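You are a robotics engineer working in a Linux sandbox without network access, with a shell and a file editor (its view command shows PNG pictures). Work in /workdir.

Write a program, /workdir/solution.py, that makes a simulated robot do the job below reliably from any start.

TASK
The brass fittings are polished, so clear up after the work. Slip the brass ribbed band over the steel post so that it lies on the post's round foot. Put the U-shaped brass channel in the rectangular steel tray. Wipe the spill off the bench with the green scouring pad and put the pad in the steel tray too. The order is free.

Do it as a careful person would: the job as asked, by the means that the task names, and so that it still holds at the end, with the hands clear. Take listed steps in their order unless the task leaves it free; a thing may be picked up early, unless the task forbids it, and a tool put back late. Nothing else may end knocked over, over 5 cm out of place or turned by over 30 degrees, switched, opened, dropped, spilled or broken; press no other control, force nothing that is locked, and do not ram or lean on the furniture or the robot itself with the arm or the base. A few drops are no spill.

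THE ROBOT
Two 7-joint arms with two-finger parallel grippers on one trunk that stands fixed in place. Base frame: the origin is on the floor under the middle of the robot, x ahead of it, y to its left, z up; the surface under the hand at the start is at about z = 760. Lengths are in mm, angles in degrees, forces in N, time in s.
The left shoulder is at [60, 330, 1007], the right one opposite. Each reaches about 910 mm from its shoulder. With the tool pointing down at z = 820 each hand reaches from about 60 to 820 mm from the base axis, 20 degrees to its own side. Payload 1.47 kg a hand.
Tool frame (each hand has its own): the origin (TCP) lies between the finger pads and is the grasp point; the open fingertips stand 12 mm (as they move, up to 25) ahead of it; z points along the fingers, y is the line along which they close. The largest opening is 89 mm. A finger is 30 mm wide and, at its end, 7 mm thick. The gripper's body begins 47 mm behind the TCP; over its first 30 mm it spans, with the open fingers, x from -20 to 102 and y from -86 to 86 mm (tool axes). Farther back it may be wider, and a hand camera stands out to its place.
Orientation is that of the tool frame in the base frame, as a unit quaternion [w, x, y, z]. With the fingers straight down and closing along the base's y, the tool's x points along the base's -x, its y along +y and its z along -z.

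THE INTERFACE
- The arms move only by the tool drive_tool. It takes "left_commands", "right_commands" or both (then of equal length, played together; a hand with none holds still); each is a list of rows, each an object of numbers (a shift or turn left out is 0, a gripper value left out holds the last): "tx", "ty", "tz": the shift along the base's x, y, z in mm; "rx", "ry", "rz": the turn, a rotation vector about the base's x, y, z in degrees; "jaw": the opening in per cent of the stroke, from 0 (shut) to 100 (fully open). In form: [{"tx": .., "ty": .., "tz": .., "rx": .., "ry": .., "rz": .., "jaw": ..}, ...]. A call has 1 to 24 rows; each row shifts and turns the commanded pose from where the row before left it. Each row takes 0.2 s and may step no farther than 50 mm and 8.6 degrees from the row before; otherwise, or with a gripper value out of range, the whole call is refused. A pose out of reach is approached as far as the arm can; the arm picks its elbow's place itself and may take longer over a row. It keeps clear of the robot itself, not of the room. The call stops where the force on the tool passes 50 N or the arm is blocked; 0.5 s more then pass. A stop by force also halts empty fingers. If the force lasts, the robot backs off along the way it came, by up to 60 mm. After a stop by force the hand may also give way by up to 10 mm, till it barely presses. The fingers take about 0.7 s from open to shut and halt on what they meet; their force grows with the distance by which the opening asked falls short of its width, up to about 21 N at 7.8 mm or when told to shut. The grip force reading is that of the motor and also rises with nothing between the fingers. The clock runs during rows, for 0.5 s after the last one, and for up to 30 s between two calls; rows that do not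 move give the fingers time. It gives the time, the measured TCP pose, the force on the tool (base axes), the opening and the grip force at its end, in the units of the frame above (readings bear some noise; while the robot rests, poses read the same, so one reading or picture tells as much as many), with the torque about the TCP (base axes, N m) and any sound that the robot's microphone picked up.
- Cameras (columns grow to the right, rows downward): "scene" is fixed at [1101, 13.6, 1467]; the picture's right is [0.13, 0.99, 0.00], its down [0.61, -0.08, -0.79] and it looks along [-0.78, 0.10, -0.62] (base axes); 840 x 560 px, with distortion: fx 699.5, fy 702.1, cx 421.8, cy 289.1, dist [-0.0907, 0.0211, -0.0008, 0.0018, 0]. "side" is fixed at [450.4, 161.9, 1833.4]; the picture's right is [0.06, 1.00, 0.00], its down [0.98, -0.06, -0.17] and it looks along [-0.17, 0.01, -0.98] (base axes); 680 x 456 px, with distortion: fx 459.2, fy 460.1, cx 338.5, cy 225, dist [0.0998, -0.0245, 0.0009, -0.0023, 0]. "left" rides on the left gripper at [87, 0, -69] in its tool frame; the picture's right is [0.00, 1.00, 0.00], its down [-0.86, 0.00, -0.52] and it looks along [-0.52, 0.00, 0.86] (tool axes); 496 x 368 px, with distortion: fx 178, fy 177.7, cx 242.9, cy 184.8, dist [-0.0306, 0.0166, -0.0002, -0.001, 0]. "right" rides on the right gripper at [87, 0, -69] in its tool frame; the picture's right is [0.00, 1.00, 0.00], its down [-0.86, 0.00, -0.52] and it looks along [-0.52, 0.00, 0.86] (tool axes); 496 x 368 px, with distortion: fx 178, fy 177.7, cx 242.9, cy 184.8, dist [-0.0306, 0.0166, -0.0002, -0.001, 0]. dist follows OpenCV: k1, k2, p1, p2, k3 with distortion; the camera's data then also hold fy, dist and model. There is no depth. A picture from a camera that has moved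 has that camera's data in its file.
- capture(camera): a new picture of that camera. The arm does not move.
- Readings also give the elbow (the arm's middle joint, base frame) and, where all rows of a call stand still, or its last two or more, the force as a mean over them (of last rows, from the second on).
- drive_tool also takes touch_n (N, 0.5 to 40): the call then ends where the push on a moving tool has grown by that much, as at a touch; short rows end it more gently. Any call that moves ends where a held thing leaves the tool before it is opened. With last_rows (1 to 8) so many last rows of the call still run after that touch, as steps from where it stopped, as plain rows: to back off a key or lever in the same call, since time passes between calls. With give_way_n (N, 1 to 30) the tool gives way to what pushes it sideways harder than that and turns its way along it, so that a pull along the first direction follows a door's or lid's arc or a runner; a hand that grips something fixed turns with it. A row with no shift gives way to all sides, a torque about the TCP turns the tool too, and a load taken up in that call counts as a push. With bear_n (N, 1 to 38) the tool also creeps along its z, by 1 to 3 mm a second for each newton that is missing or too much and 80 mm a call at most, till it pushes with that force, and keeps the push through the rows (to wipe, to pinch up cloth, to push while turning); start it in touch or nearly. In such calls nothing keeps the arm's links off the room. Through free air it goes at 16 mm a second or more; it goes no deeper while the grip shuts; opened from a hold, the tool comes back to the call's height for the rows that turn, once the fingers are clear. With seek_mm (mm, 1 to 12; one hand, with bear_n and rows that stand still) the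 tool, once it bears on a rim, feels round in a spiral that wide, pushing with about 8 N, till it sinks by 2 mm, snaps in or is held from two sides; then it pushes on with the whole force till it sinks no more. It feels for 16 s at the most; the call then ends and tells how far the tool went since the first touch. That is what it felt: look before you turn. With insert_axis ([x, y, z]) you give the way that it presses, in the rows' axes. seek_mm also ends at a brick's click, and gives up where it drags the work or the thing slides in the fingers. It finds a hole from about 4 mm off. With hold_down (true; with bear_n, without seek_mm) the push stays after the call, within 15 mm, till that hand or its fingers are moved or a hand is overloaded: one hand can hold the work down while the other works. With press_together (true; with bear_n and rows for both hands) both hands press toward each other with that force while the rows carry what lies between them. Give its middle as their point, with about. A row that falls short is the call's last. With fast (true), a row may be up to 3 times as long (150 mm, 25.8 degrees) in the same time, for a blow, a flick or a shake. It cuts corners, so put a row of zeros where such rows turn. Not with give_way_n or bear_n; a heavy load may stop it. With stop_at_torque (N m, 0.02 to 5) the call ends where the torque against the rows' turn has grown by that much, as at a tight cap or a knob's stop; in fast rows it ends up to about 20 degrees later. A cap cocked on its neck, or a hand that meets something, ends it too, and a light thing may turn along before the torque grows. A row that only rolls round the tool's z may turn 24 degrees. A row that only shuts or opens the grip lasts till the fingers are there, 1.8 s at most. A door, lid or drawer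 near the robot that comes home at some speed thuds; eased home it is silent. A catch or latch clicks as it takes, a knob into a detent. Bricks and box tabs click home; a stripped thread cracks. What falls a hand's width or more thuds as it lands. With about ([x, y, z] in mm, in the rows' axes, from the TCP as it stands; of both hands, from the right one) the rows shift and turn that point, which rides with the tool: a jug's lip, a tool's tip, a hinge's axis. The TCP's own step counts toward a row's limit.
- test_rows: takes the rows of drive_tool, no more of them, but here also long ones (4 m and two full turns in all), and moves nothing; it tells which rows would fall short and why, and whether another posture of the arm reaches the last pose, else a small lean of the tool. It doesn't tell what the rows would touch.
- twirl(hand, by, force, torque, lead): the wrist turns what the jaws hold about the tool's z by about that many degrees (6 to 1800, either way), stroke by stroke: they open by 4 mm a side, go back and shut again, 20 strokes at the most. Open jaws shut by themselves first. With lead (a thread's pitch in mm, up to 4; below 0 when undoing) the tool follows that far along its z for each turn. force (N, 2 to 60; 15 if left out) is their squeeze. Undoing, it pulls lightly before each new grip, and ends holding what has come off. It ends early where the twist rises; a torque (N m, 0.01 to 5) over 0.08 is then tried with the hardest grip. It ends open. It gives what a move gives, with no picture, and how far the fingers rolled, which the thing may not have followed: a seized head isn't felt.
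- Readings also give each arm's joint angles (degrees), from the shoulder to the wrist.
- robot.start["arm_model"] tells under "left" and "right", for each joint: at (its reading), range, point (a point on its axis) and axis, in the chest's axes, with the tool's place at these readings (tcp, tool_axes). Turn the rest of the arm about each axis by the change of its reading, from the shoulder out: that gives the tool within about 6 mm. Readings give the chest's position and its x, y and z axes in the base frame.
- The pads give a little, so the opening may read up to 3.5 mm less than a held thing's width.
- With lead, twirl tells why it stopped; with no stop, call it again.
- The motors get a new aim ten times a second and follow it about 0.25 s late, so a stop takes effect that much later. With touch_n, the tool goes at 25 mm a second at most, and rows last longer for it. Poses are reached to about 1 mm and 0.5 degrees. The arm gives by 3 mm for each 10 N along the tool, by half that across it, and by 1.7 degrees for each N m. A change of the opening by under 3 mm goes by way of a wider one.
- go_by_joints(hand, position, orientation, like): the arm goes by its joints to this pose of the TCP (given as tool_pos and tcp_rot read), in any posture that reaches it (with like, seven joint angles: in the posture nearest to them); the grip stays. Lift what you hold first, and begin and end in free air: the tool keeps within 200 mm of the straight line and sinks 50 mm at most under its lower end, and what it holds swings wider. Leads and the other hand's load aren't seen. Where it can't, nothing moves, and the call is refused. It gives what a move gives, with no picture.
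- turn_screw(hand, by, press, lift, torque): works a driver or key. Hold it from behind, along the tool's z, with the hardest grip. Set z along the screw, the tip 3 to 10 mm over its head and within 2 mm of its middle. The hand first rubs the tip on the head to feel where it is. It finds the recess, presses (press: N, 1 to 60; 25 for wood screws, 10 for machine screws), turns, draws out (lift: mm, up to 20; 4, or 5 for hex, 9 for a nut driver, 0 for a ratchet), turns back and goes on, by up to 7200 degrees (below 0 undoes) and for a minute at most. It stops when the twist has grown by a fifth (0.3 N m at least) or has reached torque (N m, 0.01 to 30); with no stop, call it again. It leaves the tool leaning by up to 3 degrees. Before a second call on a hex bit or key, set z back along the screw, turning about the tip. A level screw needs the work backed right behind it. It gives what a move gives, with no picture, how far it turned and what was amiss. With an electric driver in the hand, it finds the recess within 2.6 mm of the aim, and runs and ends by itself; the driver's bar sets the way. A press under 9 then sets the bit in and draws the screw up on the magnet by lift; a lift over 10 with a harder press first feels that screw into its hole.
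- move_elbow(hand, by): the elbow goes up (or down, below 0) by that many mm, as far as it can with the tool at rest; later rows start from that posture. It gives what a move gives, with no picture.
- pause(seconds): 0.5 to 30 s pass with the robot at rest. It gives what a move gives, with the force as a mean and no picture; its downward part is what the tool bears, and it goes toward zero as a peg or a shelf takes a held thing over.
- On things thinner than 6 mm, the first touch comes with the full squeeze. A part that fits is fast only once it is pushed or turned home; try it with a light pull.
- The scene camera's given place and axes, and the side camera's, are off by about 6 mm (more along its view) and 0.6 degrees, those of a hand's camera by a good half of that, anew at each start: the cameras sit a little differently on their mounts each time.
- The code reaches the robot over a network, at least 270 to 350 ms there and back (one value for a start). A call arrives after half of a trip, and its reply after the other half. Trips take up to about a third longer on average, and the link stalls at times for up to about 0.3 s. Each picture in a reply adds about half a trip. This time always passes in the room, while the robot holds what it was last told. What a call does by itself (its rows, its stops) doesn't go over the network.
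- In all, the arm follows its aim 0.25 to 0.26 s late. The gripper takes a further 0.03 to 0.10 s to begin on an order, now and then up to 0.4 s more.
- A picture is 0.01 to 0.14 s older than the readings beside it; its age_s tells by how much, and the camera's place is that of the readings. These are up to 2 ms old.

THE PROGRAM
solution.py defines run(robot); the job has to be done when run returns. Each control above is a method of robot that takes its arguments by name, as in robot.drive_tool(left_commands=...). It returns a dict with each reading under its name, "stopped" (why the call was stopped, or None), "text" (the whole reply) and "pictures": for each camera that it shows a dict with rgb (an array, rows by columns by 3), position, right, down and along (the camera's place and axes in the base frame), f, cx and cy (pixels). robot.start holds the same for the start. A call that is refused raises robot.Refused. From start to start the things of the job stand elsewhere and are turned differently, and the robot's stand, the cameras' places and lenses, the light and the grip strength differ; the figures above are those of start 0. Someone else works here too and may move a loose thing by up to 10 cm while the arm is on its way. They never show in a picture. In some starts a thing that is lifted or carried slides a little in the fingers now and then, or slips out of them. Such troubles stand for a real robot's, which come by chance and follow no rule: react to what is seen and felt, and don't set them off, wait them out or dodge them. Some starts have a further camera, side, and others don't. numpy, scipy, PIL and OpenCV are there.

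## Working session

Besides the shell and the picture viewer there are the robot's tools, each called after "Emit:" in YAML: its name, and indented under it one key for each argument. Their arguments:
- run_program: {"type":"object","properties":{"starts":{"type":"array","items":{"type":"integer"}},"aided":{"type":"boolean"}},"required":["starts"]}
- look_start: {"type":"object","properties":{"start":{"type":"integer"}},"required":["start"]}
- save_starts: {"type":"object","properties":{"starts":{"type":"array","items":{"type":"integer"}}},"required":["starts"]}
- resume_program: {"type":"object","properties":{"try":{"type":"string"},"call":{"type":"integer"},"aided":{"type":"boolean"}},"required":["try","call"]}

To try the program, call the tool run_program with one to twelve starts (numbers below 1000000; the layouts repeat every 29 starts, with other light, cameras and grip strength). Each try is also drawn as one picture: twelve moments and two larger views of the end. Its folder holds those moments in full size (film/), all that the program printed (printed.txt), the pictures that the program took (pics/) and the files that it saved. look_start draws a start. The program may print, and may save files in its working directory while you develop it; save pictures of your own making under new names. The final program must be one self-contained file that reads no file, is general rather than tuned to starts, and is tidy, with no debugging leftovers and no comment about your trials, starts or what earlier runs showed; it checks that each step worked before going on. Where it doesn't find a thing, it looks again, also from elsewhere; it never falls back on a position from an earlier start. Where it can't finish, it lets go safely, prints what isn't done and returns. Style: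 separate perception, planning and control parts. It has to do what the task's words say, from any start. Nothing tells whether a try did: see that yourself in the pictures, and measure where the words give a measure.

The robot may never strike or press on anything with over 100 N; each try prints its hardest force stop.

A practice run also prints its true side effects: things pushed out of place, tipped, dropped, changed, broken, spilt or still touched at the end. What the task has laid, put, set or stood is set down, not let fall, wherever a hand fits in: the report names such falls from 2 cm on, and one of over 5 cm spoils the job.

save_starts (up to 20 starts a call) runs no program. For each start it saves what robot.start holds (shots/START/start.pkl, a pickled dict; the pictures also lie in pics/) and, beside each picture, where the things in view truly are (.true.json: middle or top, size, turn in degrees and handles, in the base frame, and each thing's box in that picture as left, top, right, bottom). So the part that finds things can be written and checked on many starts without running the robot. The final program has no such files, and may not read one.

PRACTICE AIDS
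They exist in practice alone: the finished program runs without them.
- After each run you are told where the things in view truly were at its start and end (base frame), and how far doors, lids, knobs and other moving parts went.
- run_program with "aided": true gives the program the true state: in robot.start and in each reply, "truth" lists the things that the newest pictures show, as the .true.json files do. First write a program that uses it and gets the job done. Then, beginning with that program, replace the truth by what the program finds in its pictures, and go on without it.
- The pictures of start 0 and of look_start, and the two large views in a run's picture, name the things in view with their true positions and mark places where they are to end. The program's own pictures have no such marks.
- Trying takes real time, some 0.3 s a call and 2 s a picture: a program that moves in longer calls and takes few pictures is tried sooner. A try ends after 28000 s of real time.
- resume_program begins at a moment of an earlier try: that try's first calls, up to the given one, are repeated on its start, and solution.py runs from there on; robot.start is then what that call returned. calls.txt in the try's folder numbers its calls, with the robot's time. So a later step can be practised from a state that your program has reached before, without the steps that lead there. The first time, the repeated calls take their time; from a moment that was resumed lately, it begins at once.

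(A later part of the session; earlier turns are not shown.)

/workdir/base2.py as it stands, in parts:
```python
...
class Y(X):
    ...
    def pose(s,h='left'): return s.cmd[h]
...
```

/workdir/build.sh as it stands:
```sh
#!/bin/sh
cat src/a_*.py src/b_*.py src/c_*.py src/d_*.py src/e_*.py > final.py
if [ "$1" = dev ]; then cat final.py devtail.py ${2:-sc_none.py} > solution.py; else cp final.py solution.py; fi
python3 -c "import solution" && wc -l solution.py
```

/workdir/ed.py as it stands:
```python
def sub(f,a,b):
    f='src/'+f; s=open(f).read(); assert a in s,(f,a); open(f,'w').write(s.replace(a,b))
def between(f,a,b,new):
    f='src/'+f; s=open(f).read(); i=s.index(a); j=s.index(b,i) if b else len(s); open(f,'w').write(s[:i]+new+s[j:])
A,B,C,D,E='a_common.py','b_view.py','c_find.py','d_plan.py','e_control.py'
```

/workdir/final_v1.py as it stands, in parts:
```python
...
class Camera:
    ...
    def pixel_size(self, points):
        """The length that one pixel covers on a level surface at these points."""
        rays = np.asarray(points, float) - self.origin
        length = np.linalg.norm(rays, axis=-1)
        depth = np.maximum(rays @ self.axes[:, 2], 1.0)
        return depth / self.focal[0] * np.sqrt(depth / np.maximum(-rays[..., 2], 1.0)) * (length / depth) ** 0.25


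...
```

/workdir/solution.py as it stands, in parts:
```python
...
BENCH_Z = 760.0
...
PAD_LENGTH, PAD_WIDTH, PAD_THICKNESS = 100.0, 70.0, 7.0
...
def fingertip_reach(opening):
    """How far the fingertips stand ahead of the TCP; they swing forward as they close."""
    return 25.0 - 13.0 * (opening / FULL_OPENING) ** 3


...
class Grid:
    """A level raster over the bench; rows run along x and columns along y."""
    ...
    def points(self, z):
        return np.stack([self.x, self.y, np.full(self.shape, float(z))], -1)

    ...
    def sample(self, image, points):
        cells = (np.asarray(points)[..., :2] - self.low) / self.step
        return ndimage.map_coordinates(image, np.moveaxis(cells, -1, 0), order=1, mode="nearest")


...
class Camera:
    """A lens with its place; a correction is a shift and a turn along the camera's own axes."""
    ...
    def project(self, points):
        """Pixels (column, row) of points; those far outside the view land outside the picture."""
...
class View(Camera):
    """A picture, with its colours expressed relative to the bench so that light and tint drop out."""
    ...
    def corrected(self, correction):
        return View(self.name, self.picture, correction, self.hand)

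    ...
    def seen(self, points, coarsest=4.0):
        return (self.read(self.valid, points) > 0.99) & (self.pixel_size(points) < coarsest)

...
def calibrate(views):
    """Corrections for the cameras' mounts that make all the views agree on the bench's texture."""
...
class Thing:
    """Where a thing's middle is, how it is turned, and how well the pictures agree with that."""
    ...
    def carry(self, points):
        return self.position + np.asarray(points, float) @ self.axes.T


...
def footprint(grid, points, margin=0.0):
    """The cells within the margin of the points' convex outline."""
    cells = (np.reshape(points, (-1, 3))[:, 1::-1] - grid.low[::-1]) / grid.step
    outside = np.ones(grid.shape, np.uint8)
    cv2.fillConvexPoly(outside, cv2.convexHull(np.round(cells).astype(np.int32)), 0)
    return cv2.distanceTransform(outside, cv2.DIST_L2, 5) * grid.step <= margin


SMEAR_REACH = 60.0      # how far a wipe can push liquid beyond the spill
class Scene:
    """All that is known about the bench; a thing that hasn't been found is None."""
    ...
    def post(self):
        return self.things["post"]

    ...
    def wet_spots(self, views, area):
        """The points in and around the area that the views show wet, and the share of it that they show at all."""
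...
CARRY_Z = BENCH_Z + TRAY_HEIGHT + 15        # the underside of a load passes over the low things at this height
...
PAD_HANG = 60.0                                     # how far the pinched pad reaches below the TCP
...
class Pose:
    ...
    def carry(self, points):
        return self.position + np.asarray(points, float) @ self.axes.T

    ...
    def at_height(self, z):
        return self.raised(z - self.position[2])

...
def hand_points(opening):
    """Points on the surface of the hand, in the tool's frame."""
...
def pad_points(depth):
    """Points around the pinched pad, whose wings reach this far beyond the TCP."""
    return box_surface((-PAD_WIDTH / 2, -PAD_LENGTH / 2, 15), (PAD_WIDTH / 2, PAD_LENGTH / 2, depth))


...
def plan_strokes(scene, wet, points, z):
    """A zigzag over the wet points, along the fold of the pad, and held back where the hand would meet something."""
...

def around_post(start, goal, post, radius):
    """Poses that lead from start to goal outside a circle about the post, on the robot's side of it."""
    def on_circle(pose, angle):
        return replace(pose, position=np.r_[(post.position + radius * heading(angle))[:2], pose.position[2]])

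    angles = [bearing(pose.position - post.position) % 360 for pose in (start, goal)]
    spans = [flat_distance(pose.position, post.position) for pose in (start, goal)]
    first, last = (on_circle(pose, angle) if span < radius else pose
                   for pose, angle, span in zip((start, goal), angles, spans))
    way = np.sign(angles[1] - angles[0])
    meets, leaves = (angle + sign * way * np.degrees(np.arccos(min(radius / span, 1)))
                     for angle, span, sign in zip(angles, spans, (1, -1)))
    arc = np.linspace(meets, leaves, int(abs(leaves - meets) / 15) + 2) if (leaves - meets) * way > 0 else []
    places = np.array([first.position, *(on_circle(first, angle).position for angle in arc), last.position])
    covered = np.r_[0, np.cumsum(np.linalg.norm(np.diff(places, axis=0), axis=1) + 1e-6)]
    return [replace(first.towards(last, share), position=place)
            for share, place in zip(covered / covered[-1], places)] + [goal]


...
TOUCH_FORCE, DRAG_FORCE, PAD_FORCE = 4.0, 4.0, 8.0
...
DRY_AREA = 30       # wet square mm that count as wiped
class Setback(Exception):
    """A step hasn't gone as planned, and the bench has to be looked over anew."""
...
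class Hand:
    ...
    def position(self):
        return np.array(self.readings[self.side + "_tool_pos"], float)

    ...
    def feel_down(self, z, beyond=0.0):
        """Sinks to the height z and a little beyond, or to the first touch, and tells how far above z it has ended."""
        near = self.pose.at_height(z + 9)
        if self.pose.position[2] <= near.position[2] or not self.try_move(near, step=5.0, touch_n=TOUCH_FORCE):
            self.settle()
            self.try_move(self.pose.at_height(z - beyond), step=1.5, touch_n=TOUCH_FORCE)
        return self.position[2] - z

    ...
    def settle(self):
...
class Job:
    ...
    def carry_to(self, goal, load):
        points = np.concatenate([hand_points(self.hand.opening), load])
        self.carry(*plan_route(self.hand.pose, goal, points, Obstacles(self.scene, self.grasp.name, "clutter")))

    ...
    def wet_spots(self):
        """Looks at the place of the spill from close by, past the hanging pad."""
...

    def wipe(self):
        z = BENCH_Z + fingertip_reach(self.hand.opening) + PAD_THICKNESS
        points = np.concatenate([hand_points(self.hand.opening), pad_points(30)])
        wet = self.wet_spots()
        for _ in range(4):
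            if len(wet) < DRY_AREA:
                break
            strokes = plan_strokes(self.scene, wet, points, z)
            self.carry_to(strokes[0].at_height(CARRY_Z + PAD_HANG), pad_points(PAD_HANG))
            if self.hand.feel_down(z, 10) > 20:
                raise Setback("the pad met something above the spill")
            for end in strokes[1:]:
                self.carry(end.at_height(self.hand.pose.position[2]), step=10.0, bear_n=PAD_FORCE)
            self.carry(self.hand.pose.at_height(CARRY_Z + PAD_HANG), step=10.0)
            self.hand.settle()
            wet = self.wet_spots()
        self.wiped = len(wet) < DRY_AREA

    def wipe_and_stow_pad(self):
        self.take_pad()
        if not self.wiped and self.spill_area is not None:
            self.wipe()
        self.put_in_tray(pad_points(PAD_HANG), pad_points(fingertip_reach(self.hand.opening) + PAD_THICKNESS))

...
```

View /workdir/runs/030_start20/film.png

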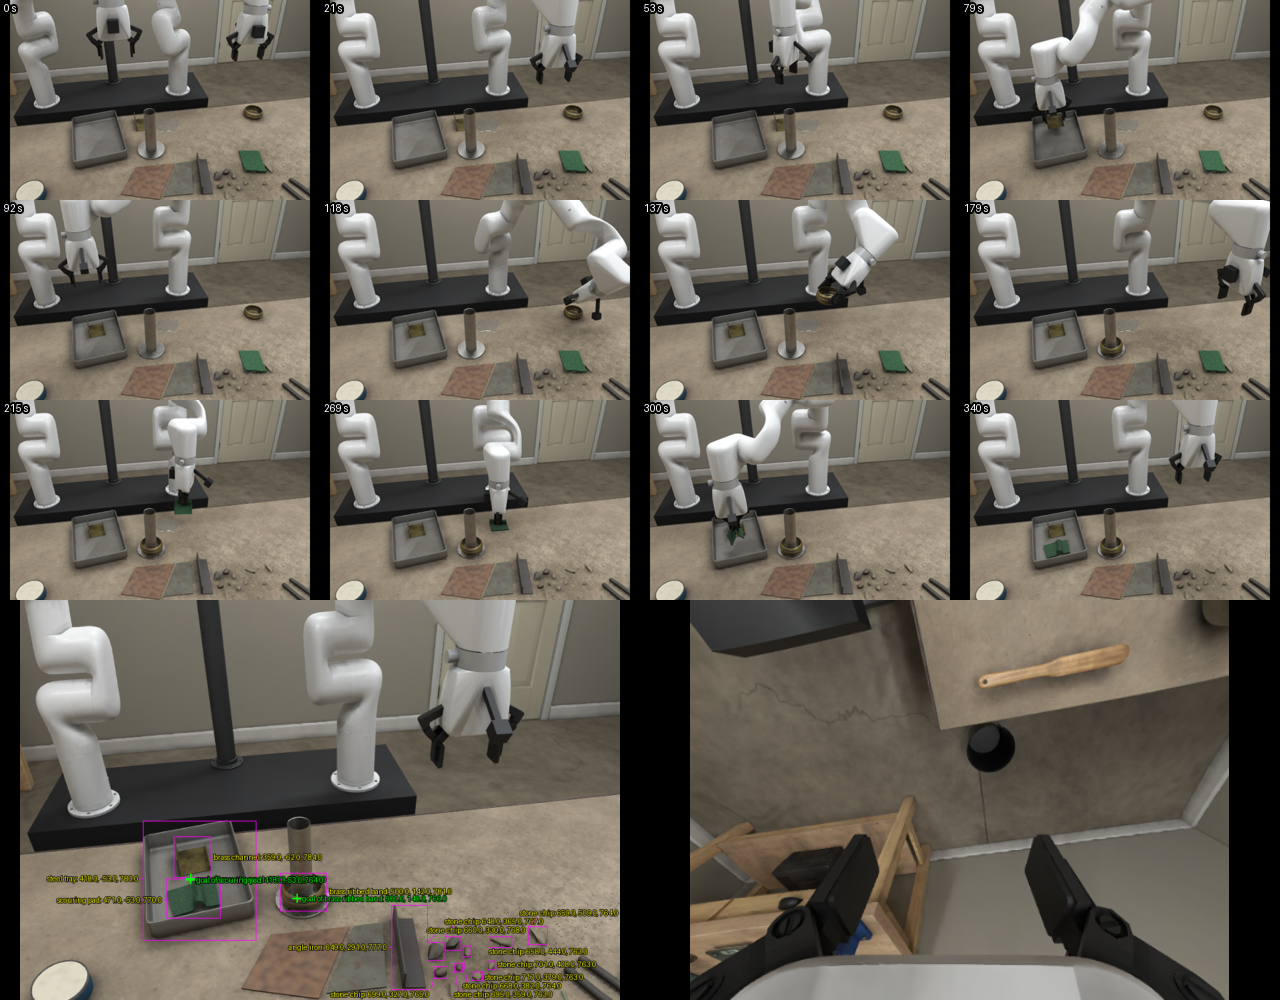

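```bash
cd /workdir && cat > chk.py <<'EOF'
import sys, glob, json, re, numpy as np, cv2
from PIL import Image
import final_v1 as S
run=sys.argv[1]; posts=eval(sys.argv[2])
tiles=[]
for s,(px,py) in posts.items():
    fs=sorted(glob.glob(f'runs/{run}_start{s}/pics/*_left.png'))
    def load(f):
        d=json.load(open(f[:-4]+'.json')); d['rgb']=np.asarray(Image.open(f))[...,:3]; return d
    first=load(fs[4]); last=load(fs[-2])
    assert np.linalg.norm(np.subtract(first['position'],last['position']))<8,(s,first['position'],last['position'])
    g=S.Grid((px-225,py-30),(px+15,py+210),1.0)
    pair=[]
    for d in (first,last):
        p=S.Camera(d).project(g.points(760)).astype(np.float32)
        im=cv2.remap(np.ascontiguousarray(d['rgb']),p[...,0],p[...,1],cv2.INTER_CUBIC).astype(float)
        m=np.median(im.reshape(-1,3),axis=0)
        pair.append(np.clip((im/m-1)*2.2*140+140,0,255).astype(np.uint8))
    t=np.ascontiguousarray(np.vstack(pair)); cv2.putText(t,str(s),(5,20),0,0.7,(255,255,0),2); tiles.append(np.pad(t,((3,3),(3,3),(0,0))))
while len(tiles)%5: tiles.append(0*tiles[0])
Image.fromarray(np.vstack([np.hstack(tiles[i:i+5]) for i in range(0,len(tiles),5)])).save('viz/wipe_check.png')
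ends=[np.asarray(Image.open(sorted(glob.glob(f'runs/{run}_start{s}/film/*'))[-1]))[170:400,60:480,:3] for s in posts]
while len(ends)%3: ends.append(0*ends[0])
Image.fromarray(np.vstack([np.hstack(ends[i:i+3]) for i in range(0,len(ends),3)])).save('viz/end_check.png')
EOF
python3 chk.py 030 "{20:(500,140),21:(550,40),22:(550,140),23:(500,90),24:(600,140),25:(600,90),26:(500,40),27:(550,40),28:(550,90),106:(500,40)}"; for s in 20 21 22 23 24 25 26 27 28 106; do echo -n "$s: "; cat runs/030_start$s/printed.txt; cmp runs/030_start$s/solution.py solution.py; done
```

```text
20: The job is done.
21: The job is done.
22: The job is done.
23: The job is done.
24: The job is done.
25: The job is done.
26: The job is done.
27: The job is done.
28: The job is done.
106: The job is done.
```

View /workdir/viz/wipe_check.png

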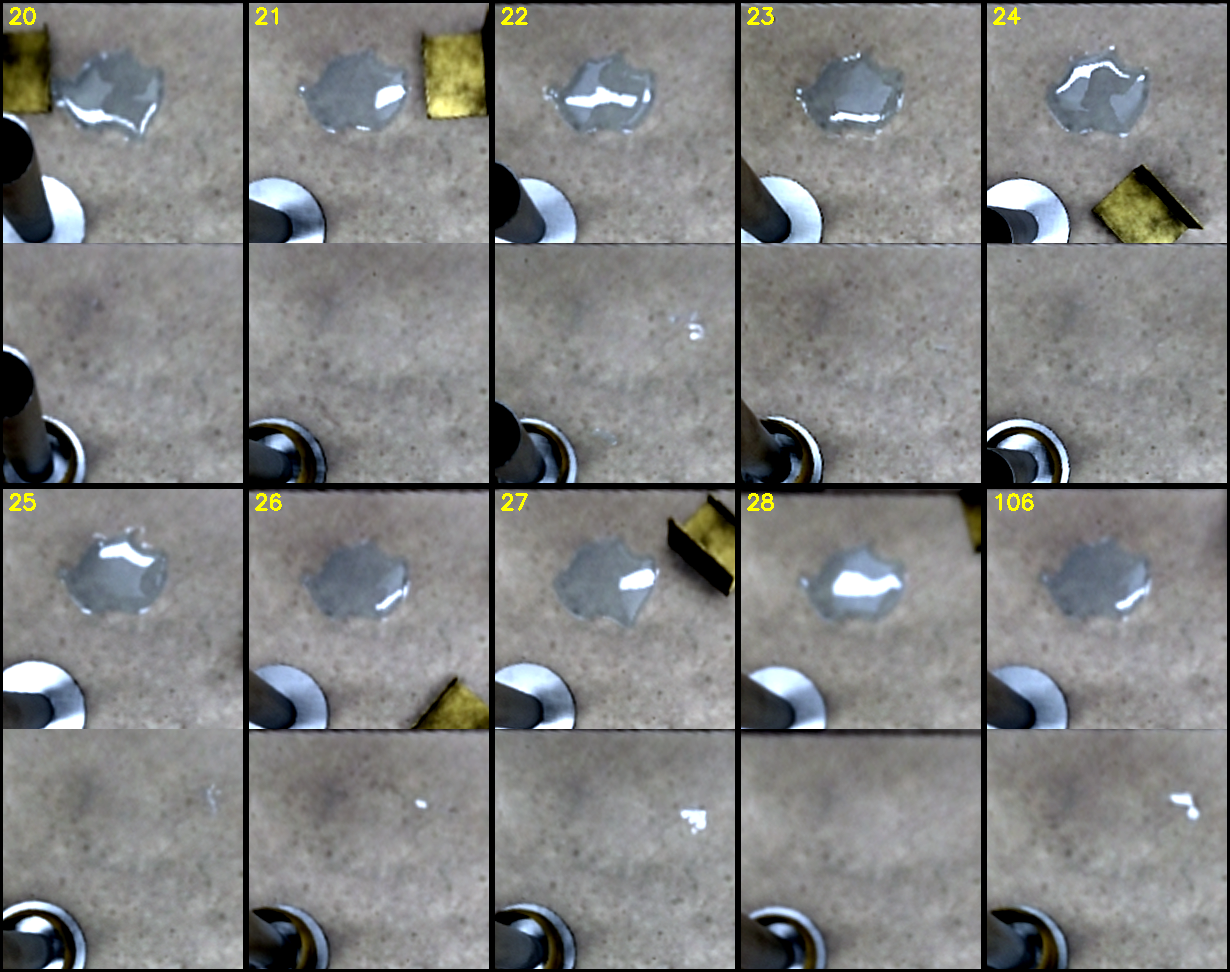

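View /workdir/viz/end_check.png

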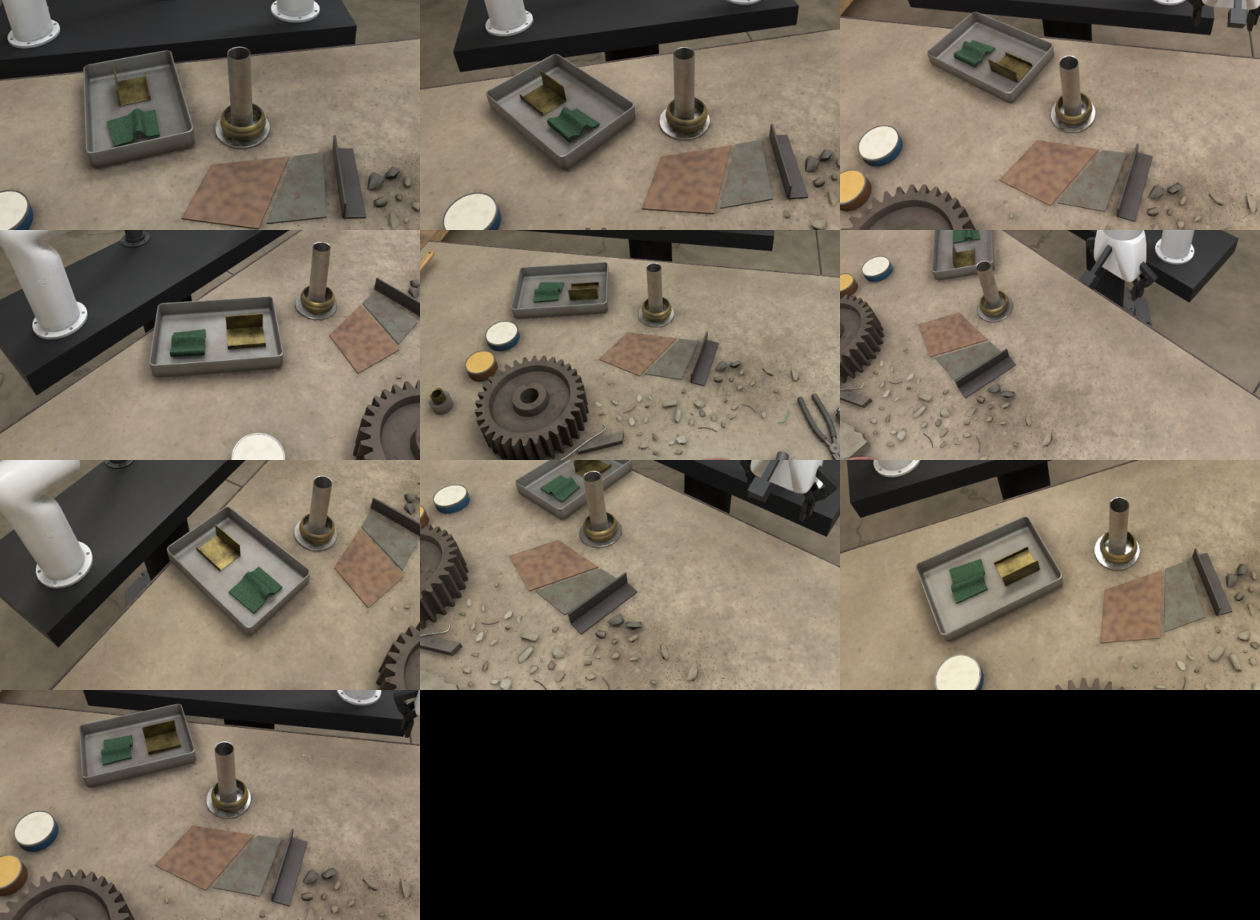

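```bash
cd /workdir && cat > chk2.py <<'EOF'
import sys, glob, json, numpy as np, cv2
from PIL import Image
import final_v1 as S
run=sys.argv[1]; posts=eval(sys.argv[2])
rows=[]
for s,(px,py) in posts.items():
    fs=sorted(glob.glob(f'runs/{run}_start{s}/pics/*_left.png'))
    g=S.Grid((px-235,py-20),(px-15,py+220),1.0)
    tiles=[]
    for f in fs[-14:]:
        d=json.load(open(f[:-4]+'.json')); d['rgb']=np.asarray(Image.open(f))[...,:3]
        c=S.Camera(d); mid=np.array([px-132,py+150,760.])
        u=c.project(mid)
        if not(0<u[0]<496 and 0<u[1]<300) or c.pixel_size(mid)>2.6: continue
        p=c.project(g.points(760)).astype(np.float32)
        im=cv2.remap(np.ascontiguousarray(d['rgb']),p[...,0],p[...,1],cv2.INTER_CUBIC).astype(float)
        m=np.percentile(im.reshape(-1,3),65,axis=0)
        t=np.ascontiguousarray(np.clip((im/m-1)*2.2*140+140,0,255).astype(np.uint8))
        cv2.putText(t,f'{s} {f.split("/")[-1][:3]}',(5,18),0,0.55,(255,255,0),2); tiles.append(np.pad(t,((2,2),(2,2),(0,0))))
    tiles=(tiles+[0*tiles[0]]*8)[:8]
    rows.append(np.hstack(tiles))
Image.fromarray(np.vstack(rows)).save('viz/a.png')
EOF
python3 chk2.py 030 "{22:(550,140),26:(500,40),27:(550,40),106:(500,40)}"; sed -n 95,135p runs/030_start27/calls.txt | cut -c1-220
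```

```text
95 199.2 s capture
96 202.5 s drive_tool
97 206.3 s drive_tool
98 208.6 s drive_tool
99 211.4 s drive_tool
100 214.4 s drive_tool
101 217.7 s drive_tool
102 220.9 s drive_tool
103 224.1 s drive_tool
104 227.3 s drive_tool
105 230.5 s drive_tool
106 233.8 s drive_tool
107 236.4 s drive_tool
108 237.6 s drive_tool
109 239.5 s drive_tool
110 239.8 s capture
111 241.9 s drive_tool
112 242.2 s capture
113 246.2 s drive_tool
114 250.0 s drive_tool
115 252.3 s drive_tool
116 254.8 s drive_tool
117 257.2 s drive_tool
118 258.9 s drive_tool
119 259.9 s drive_tool
120 262.5 s drive_tool
121 263.8 s drive_tool
122 265.5 s drive_tool
123 265.8 s capture
124 267.6 s drive_tool
125 268.0 s capture
126 273.6 s drive_tool
127 274.0 s capture
128 274.6 s capture
129 281.5 s drive_tool
130 282.7 s drive_tool
131 285.2 s drive_tool
132 286.5 s drive_tool
133 288.1 s drive_tool
134 290.0 s drive_tool
135 290.4 s capture
```

View /workdir/viz/a.png

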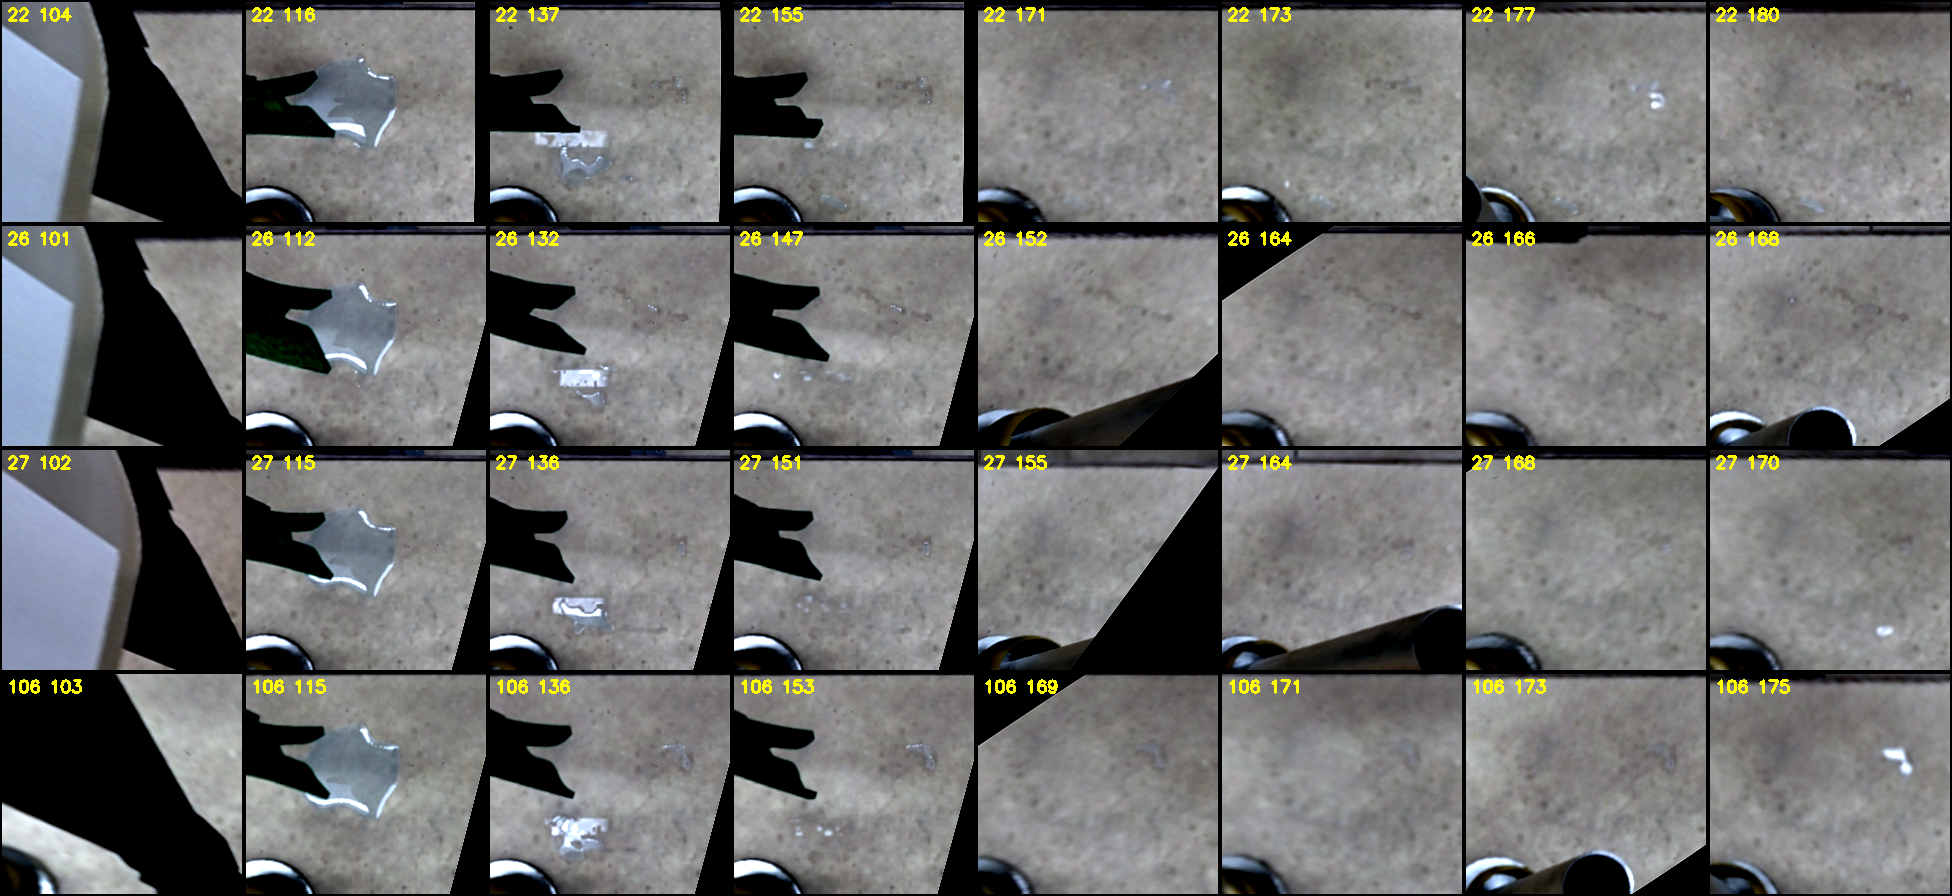

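```bash
cd /workdir && rm -rf src_v1 && cp -r src src_v1 && python3 - <<'EOF'
from ed import *
sub(D,'''def around_post(start''','''def plan_last_wipe(scene, spill):
    """The points of the spill and of the free bench around it, where wiping leaves smears too thin to be seen."""
    free = (scene.grid.x > scene.edge + 45) & (ndimage.distance_transform_edt(~scene.clutter) * scene.grid.step > 50)
    return np.r_[spill, scene.grid.points(BENCH_Z)[footprint(scene.grid, spill, SMEAR_REACH / 2) & free]]


def around_post(start''')
between(E,"    def wipe(self):","    def wipe_and_stow_pad",'''    def rub(self, area):
        z = BENCH_Z + fingertip_reach(self.hand.opening) + PAD_THICKNESS
        strokes = plan_strokes(self.scene, area, np.r_[hand_points(self.hand.opening), pad_points(30)], z)
        self.carry_to(strokes[0].at_height(CARRY_Z + PAD_HANG), pad_points(PAD_HANG))
        if self.hand.feel_down(z, 10) > 20:
            raise Setback("the pad met something above the spill")
        for end in strokes[1:]:
            self.carry(end.at_height(self.hand.pose.position[2]), step=10.0, bear_n=PAD_FORCE)
        self.carry(self.hand.pose.at_height(CARRY_Z + PAD_HANG), step=10.0)
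        self.hand.settle()

    def rub_dry(self):
        """Wipes what shows wet, a few times at most, and tells whether the bench then shows dry."""
        wet = self.wet_spots()
        for _ in range(4):
            if len(wet) < DRY_AREA:
                break
            self.rub(wet)
            wet = self.wet_spots()
        return len(wet) < DRY_AREA

    def wipe(self):
        self.rub_dry()
        self.rub(plan_last_wipe(self.scene, self.spill_area))
        self.wiped = self.rub_dry()

''')
EOF
awk 'length>120' src/*.py; ./build.sh
cat > t30.py <<'EOF'
import sys, glob, json, numpy as np, cv2
from PIL import Image
import solution as S
tiles=[]
for s in (20,21,22,23,24,25,26,27,28,106):
    d0=f'runs/030_start{s}/pics/'
    def load(f):
        d=json.load(open(f[:-4]+'.json')); d['rgb']=np.asarray(Image.open(f))[...,:3]; return d
    views=[]
    for f in sorted(glob.glob(d0+'*_left.png'))[1:6]:
        d=load(f); R=np.array([d[k] for k in('right','down','along')]).T
        T=np.array([[0,1,0],[-0.857,0,-0.515],[-0.515,0,0.857]]).T
        axes=R@T.T; pos=np.array(d['position'])-axes@[87,0,-69]
        views.append(S.View('left',d,np.zeros(6),(pos,axes,88.8)))
    views.append(S.View('scene',load(sorted(glob.glob(d0+'*_scene.png'))[1])))
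    c=S.calibrate(views); views=[v.corrected(c[v.name]) for v in views]
    sc=S.Scene(views)
    sc.things['channel']=None; sc.things['band']=S.Thing(sc.post.position+(0,0,15),np.eye(3),1)
    area=S.plan_last_wipe(sc,sc.spill)
    z=760+25+7
    st=S.plan_strokes(sc,area,np.r_[S.hand_points(12),S.pad_points(30)],z)
    g=S.Grid(sc.post.position[:2]+(-260,-110),sc.post.position[:2]+(60,260),1.0)
    p=views[3].project(g.points(760)).astype(np.float32)
    im=cv2.remap(np.ascontiguousarray(views[3].picture['rgb']),p[...,0],p[...,1],cv2.INTER_LINEAR)
    im[sc.grid.sample(sc.clutter.astype(np.float32),g.points(760))>0.5]//=2
    px=lambda q:tuple(int(v) for v in (q[:2]-g.low)[::-1])
    for q in area: cv2.circle(im,px(q),0,(0,0,255))
    for a,b in zip(st,st[1:]): cv2.line(im,px(a.position),px(b.position),(255,0,0),1)
    cv2.putText(im,f'{s} yaw {st[0].yaw:.0f} n {len(st)}',(5,18),0,0.55,(255,255,0),2); tiles.append(im[:320,:370])
Image.fromarray(np.vstack([np.hstack(tiles[i:i+5]) for i in (0,5)])).save('viz/a.png')
EOF
python3 t30.py
```

```text
1648 solution.py
```

View /workdir/viz/a.png

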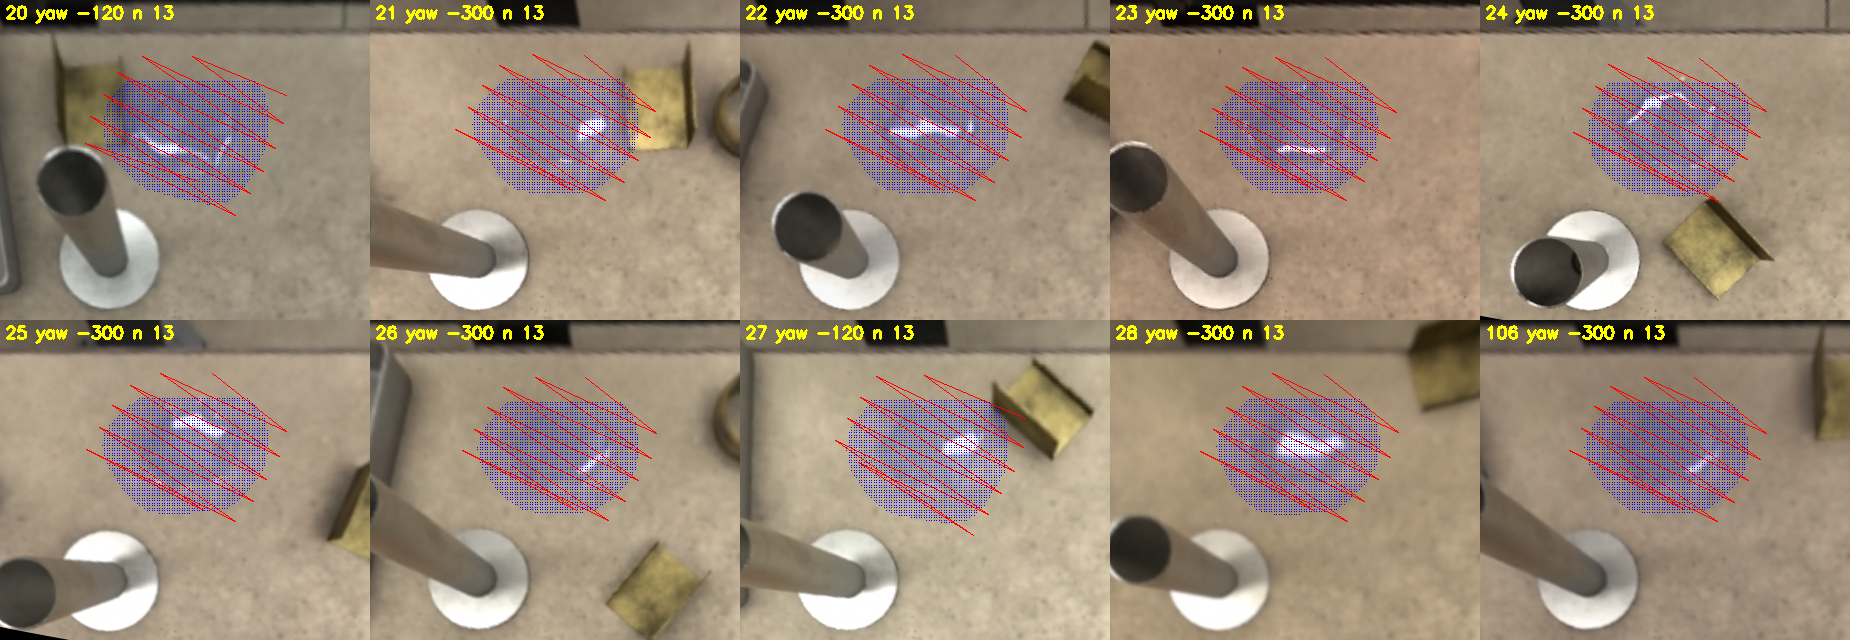

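```bash
cd /workdir && python3 - <<'EOF'
from ed import *
sub(D,"(scene.grid.x > scene.edge + 45) & (ndimage","(scene.grid.x > scene.edge + 55) & (ndimage")
EOF
awk 'length>120' src/*.py; ./build.sh
```

```text
1648 solution.py
```

Emit:
run_program:
  starts: [22,25,26,27,106]
  aided: true

```text
start 22: the program ran to its end; ended at 440 s after 192 calls; force stops 0; side effects: none; picture: runs/031_start22/film.png
truly, at the start (base frame, mm): brass ribbed band middle [441.0, 549.0, 775.0], turned 5.0 degrees; ring post top [550.0, 140.0, 766.0], turned -90.0 degrees; brass channel middle [381.0, 401.0, 780.0], turned -117.0 degrees; steel tray middle [417.0, -89.0, 780.0], turned 69.0 degrees; scouring pad middle [670.0, 469.0, 765.0]; steel tray top [417.0, -89.0, 764.0], turned -21.0 degrees; ring post middle [550.0, 140.0, 843.0], turned -90.0 degrees; rusty plate middle [696.0, 118.0, 761.0], turned -90.0 degrees; scrap plate middle [696.0, 208.0, 761.0], turned -90.0 degrees; cement flake middle [795.0, 70.0, 762.0], turned 29.0 degrees; angle iron middle [699.0, 291.0, 777.0], turned 171.0 degrees; polish tin middle [700.0, -240.0, 774.0], turned -90.0 degrees; stone chip middle [698.0, 365.0, 767.0], turned -33.0 degrees
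truly, at the end (base frame, mm): brass ribbed band middle [549.0, 141.0, 781.0], turned 5.0 degrees; ring post top [550.0, 140.0, 766.0], turned -90.0 degrees; brass channel middle [440.0, -32.0, 784.0], turned -111.0 degrees; steel tray middle [417.0, -89.0, 780.0], turned 69.0 degrees; scouring pad middle [410.0, -136.0, 774.0]; steel tray top [417.0, -89.0, 764.0], turned -21.0 degrees; stone chip middle [698.0, 365.0, 767.0], turned -33.0 degrees; stone chip middle [708.0, 444.0, 763.0], turned -125.0 degrees; stone chip middle [718.0, 382.0, 764.0], turned -17.0 degrees; stone chip middle [710.0, 330.0, 768.0], turned -59.0 degrees; stone chip middle [709.0, 509.0, 764.0], turned -163.0 degrees; angle iron middle [699.0, 291.0, 777.0], turned 171.0 degrees; ring post middle [550.0, 140.0, 843.0], turned -90.0 degrees; stone chip middle [751.0, 408.0, 763.0], turned -40.0 degrees; stone chip middle [745.0, 359.0, 763.0], turned 16.0 degrees; stone chip middle [749.0, 327.0, 765.0], turned -80.0 degrees
The job is done.

start 25: the program ran to its end; ended at 405 s after 169 calls; force stops 0; side effects: none; picture: runs/031_start25/film.png
truly, at the start (base frame, mm): brass ribbed band middle [495.0, 519.0, 775.0], turned 58.0 degrees; ring post top [600.0, 90.0, 766.0], turned -90.0 degrees; brass channel middle [536.0, 349.0, 780.0], turned 156.0 degrees; steel tray middle [507.0, -175.0, 780.0], turned -126.0 degrees; scouring pad middle [719.0, 419.0, 765.0]; steel tray top [507.0, -175.0, 764.0], turned 144.0 degrees; ring post middle [600.0, 90.0, 843.0], turned -90.0 degrees; rusty plate middle [746.0, 68.0, 761.0], turned -90.0 degrees; scrap plate middle [746.0, 158.0, 761.0], turned -90.0 degrees; cement flake middle [844.0, 20.0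, 762.0], turned 29.0 degrees; angle iron middle [749.0, 241.0, 777.0], turned 171.0 degrees
truly, at the end (base frame, mm): brass ribbed band middle [599.0, 94.0, 781.0], turned 53.0 degrees; ring post top [600.0, 90.0, 766.0], turned -90.0 degrees; brass channel middle [543.0, -123.0, 784.0], turned -126.0 degrees; steel tray middle [507.0, -175.0, 780.0], turned -126.0 degrees; scouring pad middle [487.0, -207.0, 772.0]; steel tray top [507.0, -175.0, 764.0], turned 144.0 degrees; stone chip middle [758.0, 395.0, 763.0], turned -125.0 degrees; stone chip middle [759.0, 460.0, 764.0], turned -165.0 degrees; stone chip middle [748.0, 316.0, 767.0], turned -33.0 degrees; stone chip middle [768.0, 332.0, 764.0], turned -17.0 degrees; stone chip middle [760.0, 280.0, 768.0], turned -59.0 degrees; angle iron middle [749.0, 241.0, 777.0], turned 171.0 degrees; ring post middle [600.0, 90.0, 843.0], turned -90.0 degrees; stone chip middle [801.0, 358.0, 763.0], turned -40.0 degrees; stone chip middle [795.0, 309.0, 763.0], turned 16.0 degrees; stone chip middle [815.0, 415.0, 762.0], turned -72.0 degrees
The job is done.

start 26: the program ran to its end; ended at 380 s after 165 calls; force stops 0; side effects: none; picture: runs/031_start26/film.png
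truly, at the start (base frame, mm): brass ribbed band middle [348.0, 309.0, 775.0], turned -119.0 degrees; ring post top [500.0, 40.0, 766.0], turned -90.0 degrees; brass channel middle [513.0, 213.0, 780.0], turned -40.0 degrees; steel tray middle [406.0, -139.0, 780.0], turned -13.0 degrees; scouring pad middle [620.0, 369.0, 765.0]; steel tray top [406.0, -139.0, 764.0], turned -103.0 degrees; ring post middle [500.0, 40.0, 843.0], turned -90.0 degrees; rusty plate middle [646.0, 18.0, 761.0], turned -90.0 degrees; scrap plate middle [646.0, 108.0, 761.0], turned -90.0 degrees; stone chip middle [648.0, 265.0, 767.0], turned -33.0 degrees; angle iron middle [649.0, 191.0, 777.0], turned 171.0 degrees; stone chip middle [660.0, 230.0, 768.0], turned -59.0 degrees; stone chip middle [668.0, 282.0, 764.0], turned -17.0 degrees
truly, at the end (base frame, mm): brass ribbed band middle [500.0, 43.0, 781.0], turned -134.0 degrees; ring post top [500.0, 40.0, 766.0], turned -90.0 degrees; brass channel middle [348.0, -127.0, 784.0], turned -12.0 degrees; steel tray middle [406.0, -139.0, 780.0], turned -13.0 degrees; scouring pad middle [459.0, -162.0, 774.0]; steel tray top [406.0, -139.0, 764.0], turned -103.0 degrees; stone chip middle [659.0, 410.0, 764.0], turned -166.0 degrees; stone chip middle [658.0, 344.0, 763.0], turned -125.0 degrees; stone chip middle [648.0, 265.0, 767.0], turned -33.0 degrees; stone chip middle [668.0, 282.0, 764.0], turned -17.0 degrees; stone chip middle [617.0, 617.0, 763.0], turned 69.0 degrees; stone chip middle [715.0, 365.0, 762.0], turned -72.0 degrees; stone chip middle [701.0, 308.0, 763.0], turned -40.0 degrees; stone chip middle [660.0, 230.0, 768.0], turned -59.0 degrees; stone chip middle [641.0, 628.0, 764.0], turned -32.0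 degrees; sheet offcut middle [603.0, 652.0, 761.0], turned -90.0 degrees
The job is done.

start 27: the program ran to its end; ended at 416 s after 191 calls; force stops 0; side effects: none; picture: runs/031_start27/film.png
truly, at the start (base frame, mm): brass ribbed band middle [465.0, 521.0, 775.0], turned 164.0 degrees; ring post top [550.0, 40.0, 766.0], turned -90.0 degrees; brass channel middle [382.0, 232.0, 780.0], turned -132.0 degrees; steel tray middle [448.0, -145.0, 780.0], turned -1.0 degrees; scouring pad middle [670.0, 369.0, 765.0]; steel tray top [448.0, -145.0, 764.0], turned -91.0 degrees; ring post middle [550.0, 40.0, 843.0], turned -90.0 degrees; stone chip middle [698.0, 265.0, 767.0], turned -33.0 degrees; stone chip middle [708.0, 344.0, 763.0], turned -125.0 degrees; stone chip middle [709.0, 408.0, 765.0], turned -161.0 degrees; stone chip middle [718.0, 282.0, 764.0], turned -17.0 degrees; stone chip middle [710.0, 230.0, 768.0], turned -59.0 degrees; angle iron middle [699.0, 191.0, 777.0], turned 171.0 degrees; stone chip middle [751.0, 308.0, 763.0], turned -40.0 degrees; stone chip middle [745.0, 259.0, 763.0], turned 16.0 degrees; stone chip middle [765.0, 365.0, 762.0], turned -72.0 degrees
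truly, at the end (base frame, mm): brass ribbed band middle [548.0, 43.0, 781.0], turned 154.0 degrees; ring post top [550.0, 40.0, 766.0], turned -90.0 degrees; brass channel middle [387.0, -141.0, 784.0], turned 179.0 degrees; steel tray middle [448.0, -145.0, 780.0], turned -1.0 degrees; scouring pad middle [485.0, -152.0, 773.0]; steel tray top [448.0, -145.0, 764.0], turned -91.0 degrees; stone chip middle [709.0, 409.0, 764.0], turned -164.0 degrees; stone chip middle [708.0, 344.0, 763.0], turned -125.0 degrees; stone chip middle [698.0, 265.0, 767.0], turned -33.0 degrees; stone chip middle [667.0, 617.0, 763.0], turned 69.0 degrees; stone chip middle [718.0, 282.0, 764.0], turned -17.0 degrees; sheet offcut middle [653.0, 652.0, 761.0], turned -90.0 degrees; stone chip middle [765.0, 365.0, 762.0], turned -72.0 degrees; stone chip middle [751.0, 308.0, 763.0], turned -40.0 degrees; stone chip middle [710.0, 230.0, 768.0], turned -59.0 degrees; stone chip middle [691.0, 628.0, 764.0], turned -32.0 degrees
The job is done.

start 106: the program ran to its end; ended at 464 s after 196 calls; force stops 0; side effects: none; picture: runs/031_start106/film.png
truly, at the start (base frame, mm): brass ribbed band middle [491.0, 473.0, 775.0], turned -32.0 degrees; ring post top [500.0, 40.0, 766.0], turned -90.0 degrees; brass channel middle [319.0, 293.0, 780.0], turned -178.0 degrees; steel tray middle [383.0, -210.0, 780.0], turned 116.0 degrees; scouring pad middle [620.0, 369.0, 765.0]; steel tray top [383.0, -210.0, 764.0], turned 26.0 degrees; ring post middle [500.0, 40.0, 843.0], turned -90.0 degrees; stone chip middle [659.0, 408.0, 765.0], turned -161.0 degrees; rusty plate middle [646.0, 18.0, 761.0], turned -90.0 degrees; stone chip middle [658.0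, 344.0, 763.0], turned -125.0 degrees; stone chip middle [617.0, 617.0, 763.0], turned 69.0 degrees; stone chip middle [648.0, 265.0, 767.0], turned -33.0 degrees; stone chip middle [668.0, 282.0, 764.0], turned -17.0 degrees; stone chip middle [715.0, 365.0, 762.0], turned -72.0 degrees; sheet offcut middle [603.0, 652.0, 761.0], turned -90.0 degrees; stone chip middle [641.0, 628.0, 764.0], turned -32.0 degrees
truly, at the end (base frame, mm): brass ribbed band middle [500.0, 43.0, 781.0], turned -47.0 degrees; ring post top [500.0, 40.0, 766.0], turned -90.0 degrees; brass channel middle [359.0, -155.0, 784.0], turned 117.0 degrees; steel tray middle [383.0, -210.0, 780.0], turned 116.0 degrees; scouring pad middle [400.0, -257.0, 772.0]; steel tray top [383.0, -210.0, 764.0], turned 26.0 degrees; stone chip middle [659.0, 410.0, 764.0], turned -167.0 degrees; stone chip middle [658.0, 344.0, 763.0], turned -125.0 degrees; stone chip middle [648.0, 265.0, 767.0], turned -33.0 degrees; stone chip middle [668.0, 282.0, 764.0], turned -17.0 degrees; stone chip middle [617.0, 617.0, 763.0], turned 69.0 degrees; stone chip middle [715.0, 365.0, 762.0], turned -72.0 degrees; stone chip middle [701.0, 308.0, 763.0], turned -40.0 degrees; stone chip middle [660.0, 230.0, 768.0], turned -59.0 degrees; stone chip middle [641.0, 628.0, 764.0], turned -32.0 degrees; sheet offcut middle [603.0, 652.0, 761.0], turned -90.0 degrees
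The job is done.
```

```bash
cd /workdir && cat > chk3.py <<'EOF'
import sys, glob, json, numpy as np, cv2
from PIL import Image
import final_v1 as S
run=sys.argv[1]; posts=eval(sys.argv[2])
rows=[]
def load(f):
    d=json.load(open(f[:-4]+'.json')); d['rgb']=np.asarray(Image.open(f))[...,:3]; d['n']=f.split('/')[-1][:3]; return d
for s,(px,py) in posts.items():
    ds=[load(f) for f in sorted(glob.glob(f'runs/{run}_start{s}/pics/*_left.png'))]
    g=S.Grid((px-240,py-70),(px+10,py+250),1.35)
    close=[d for d in ds[12:] if 930<d['position'][2]<990 and np.hypot(d['position'][0]-px+132,d['position'][1]-py-79)<110 and S.Camera(d).pixel_size(np.array([px-132,py+79,760.]))<1.6 and d['along'][2]<-0.8]
    pick=(close[-4:] if len(close)>=4 else [None]*(4-len(close))+close)+[ds[-4],ds[-2],ds[-1],ds[-5]]
    tiles=[]
    for d in pick:
        if d is None: tiles.append(np.zeros((g.shape[0]+4,g.shape[1]+4,3),np.uint8)); continue
        p=S.Camera(d).project(g.points(760)).astype(np.float32)
        im=cv2.remap(np.ascontiguousarray(d['rgb']),p[...,0],p[...,1],cv2.INTER_CUBIC).astype(float)
        m=np.percentile(im.reshape(-1,3),65,axis=0)+1
        t=np.ascontiguousarray(np.clip((im/m-1)*2.2*140+140,0,255).astype(np.uint8))
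        cv2.putText(t,f'{s} {d["n"]}',(5,18),0,0.55,(255,255,0),2); tiles.append(np.pad(t,((2,2),(2,2),(0,0))))
    rows.append(np.hstack(tiles))
Image.fromarray(np.vstack(rows)).save('viz/a.png')
EOF
python3 chk3.py 031 "{22:(550,140),25:(600,90),26:(500,40),27:(550,40),106:(500,40)}"
```

```text
(no output)
```

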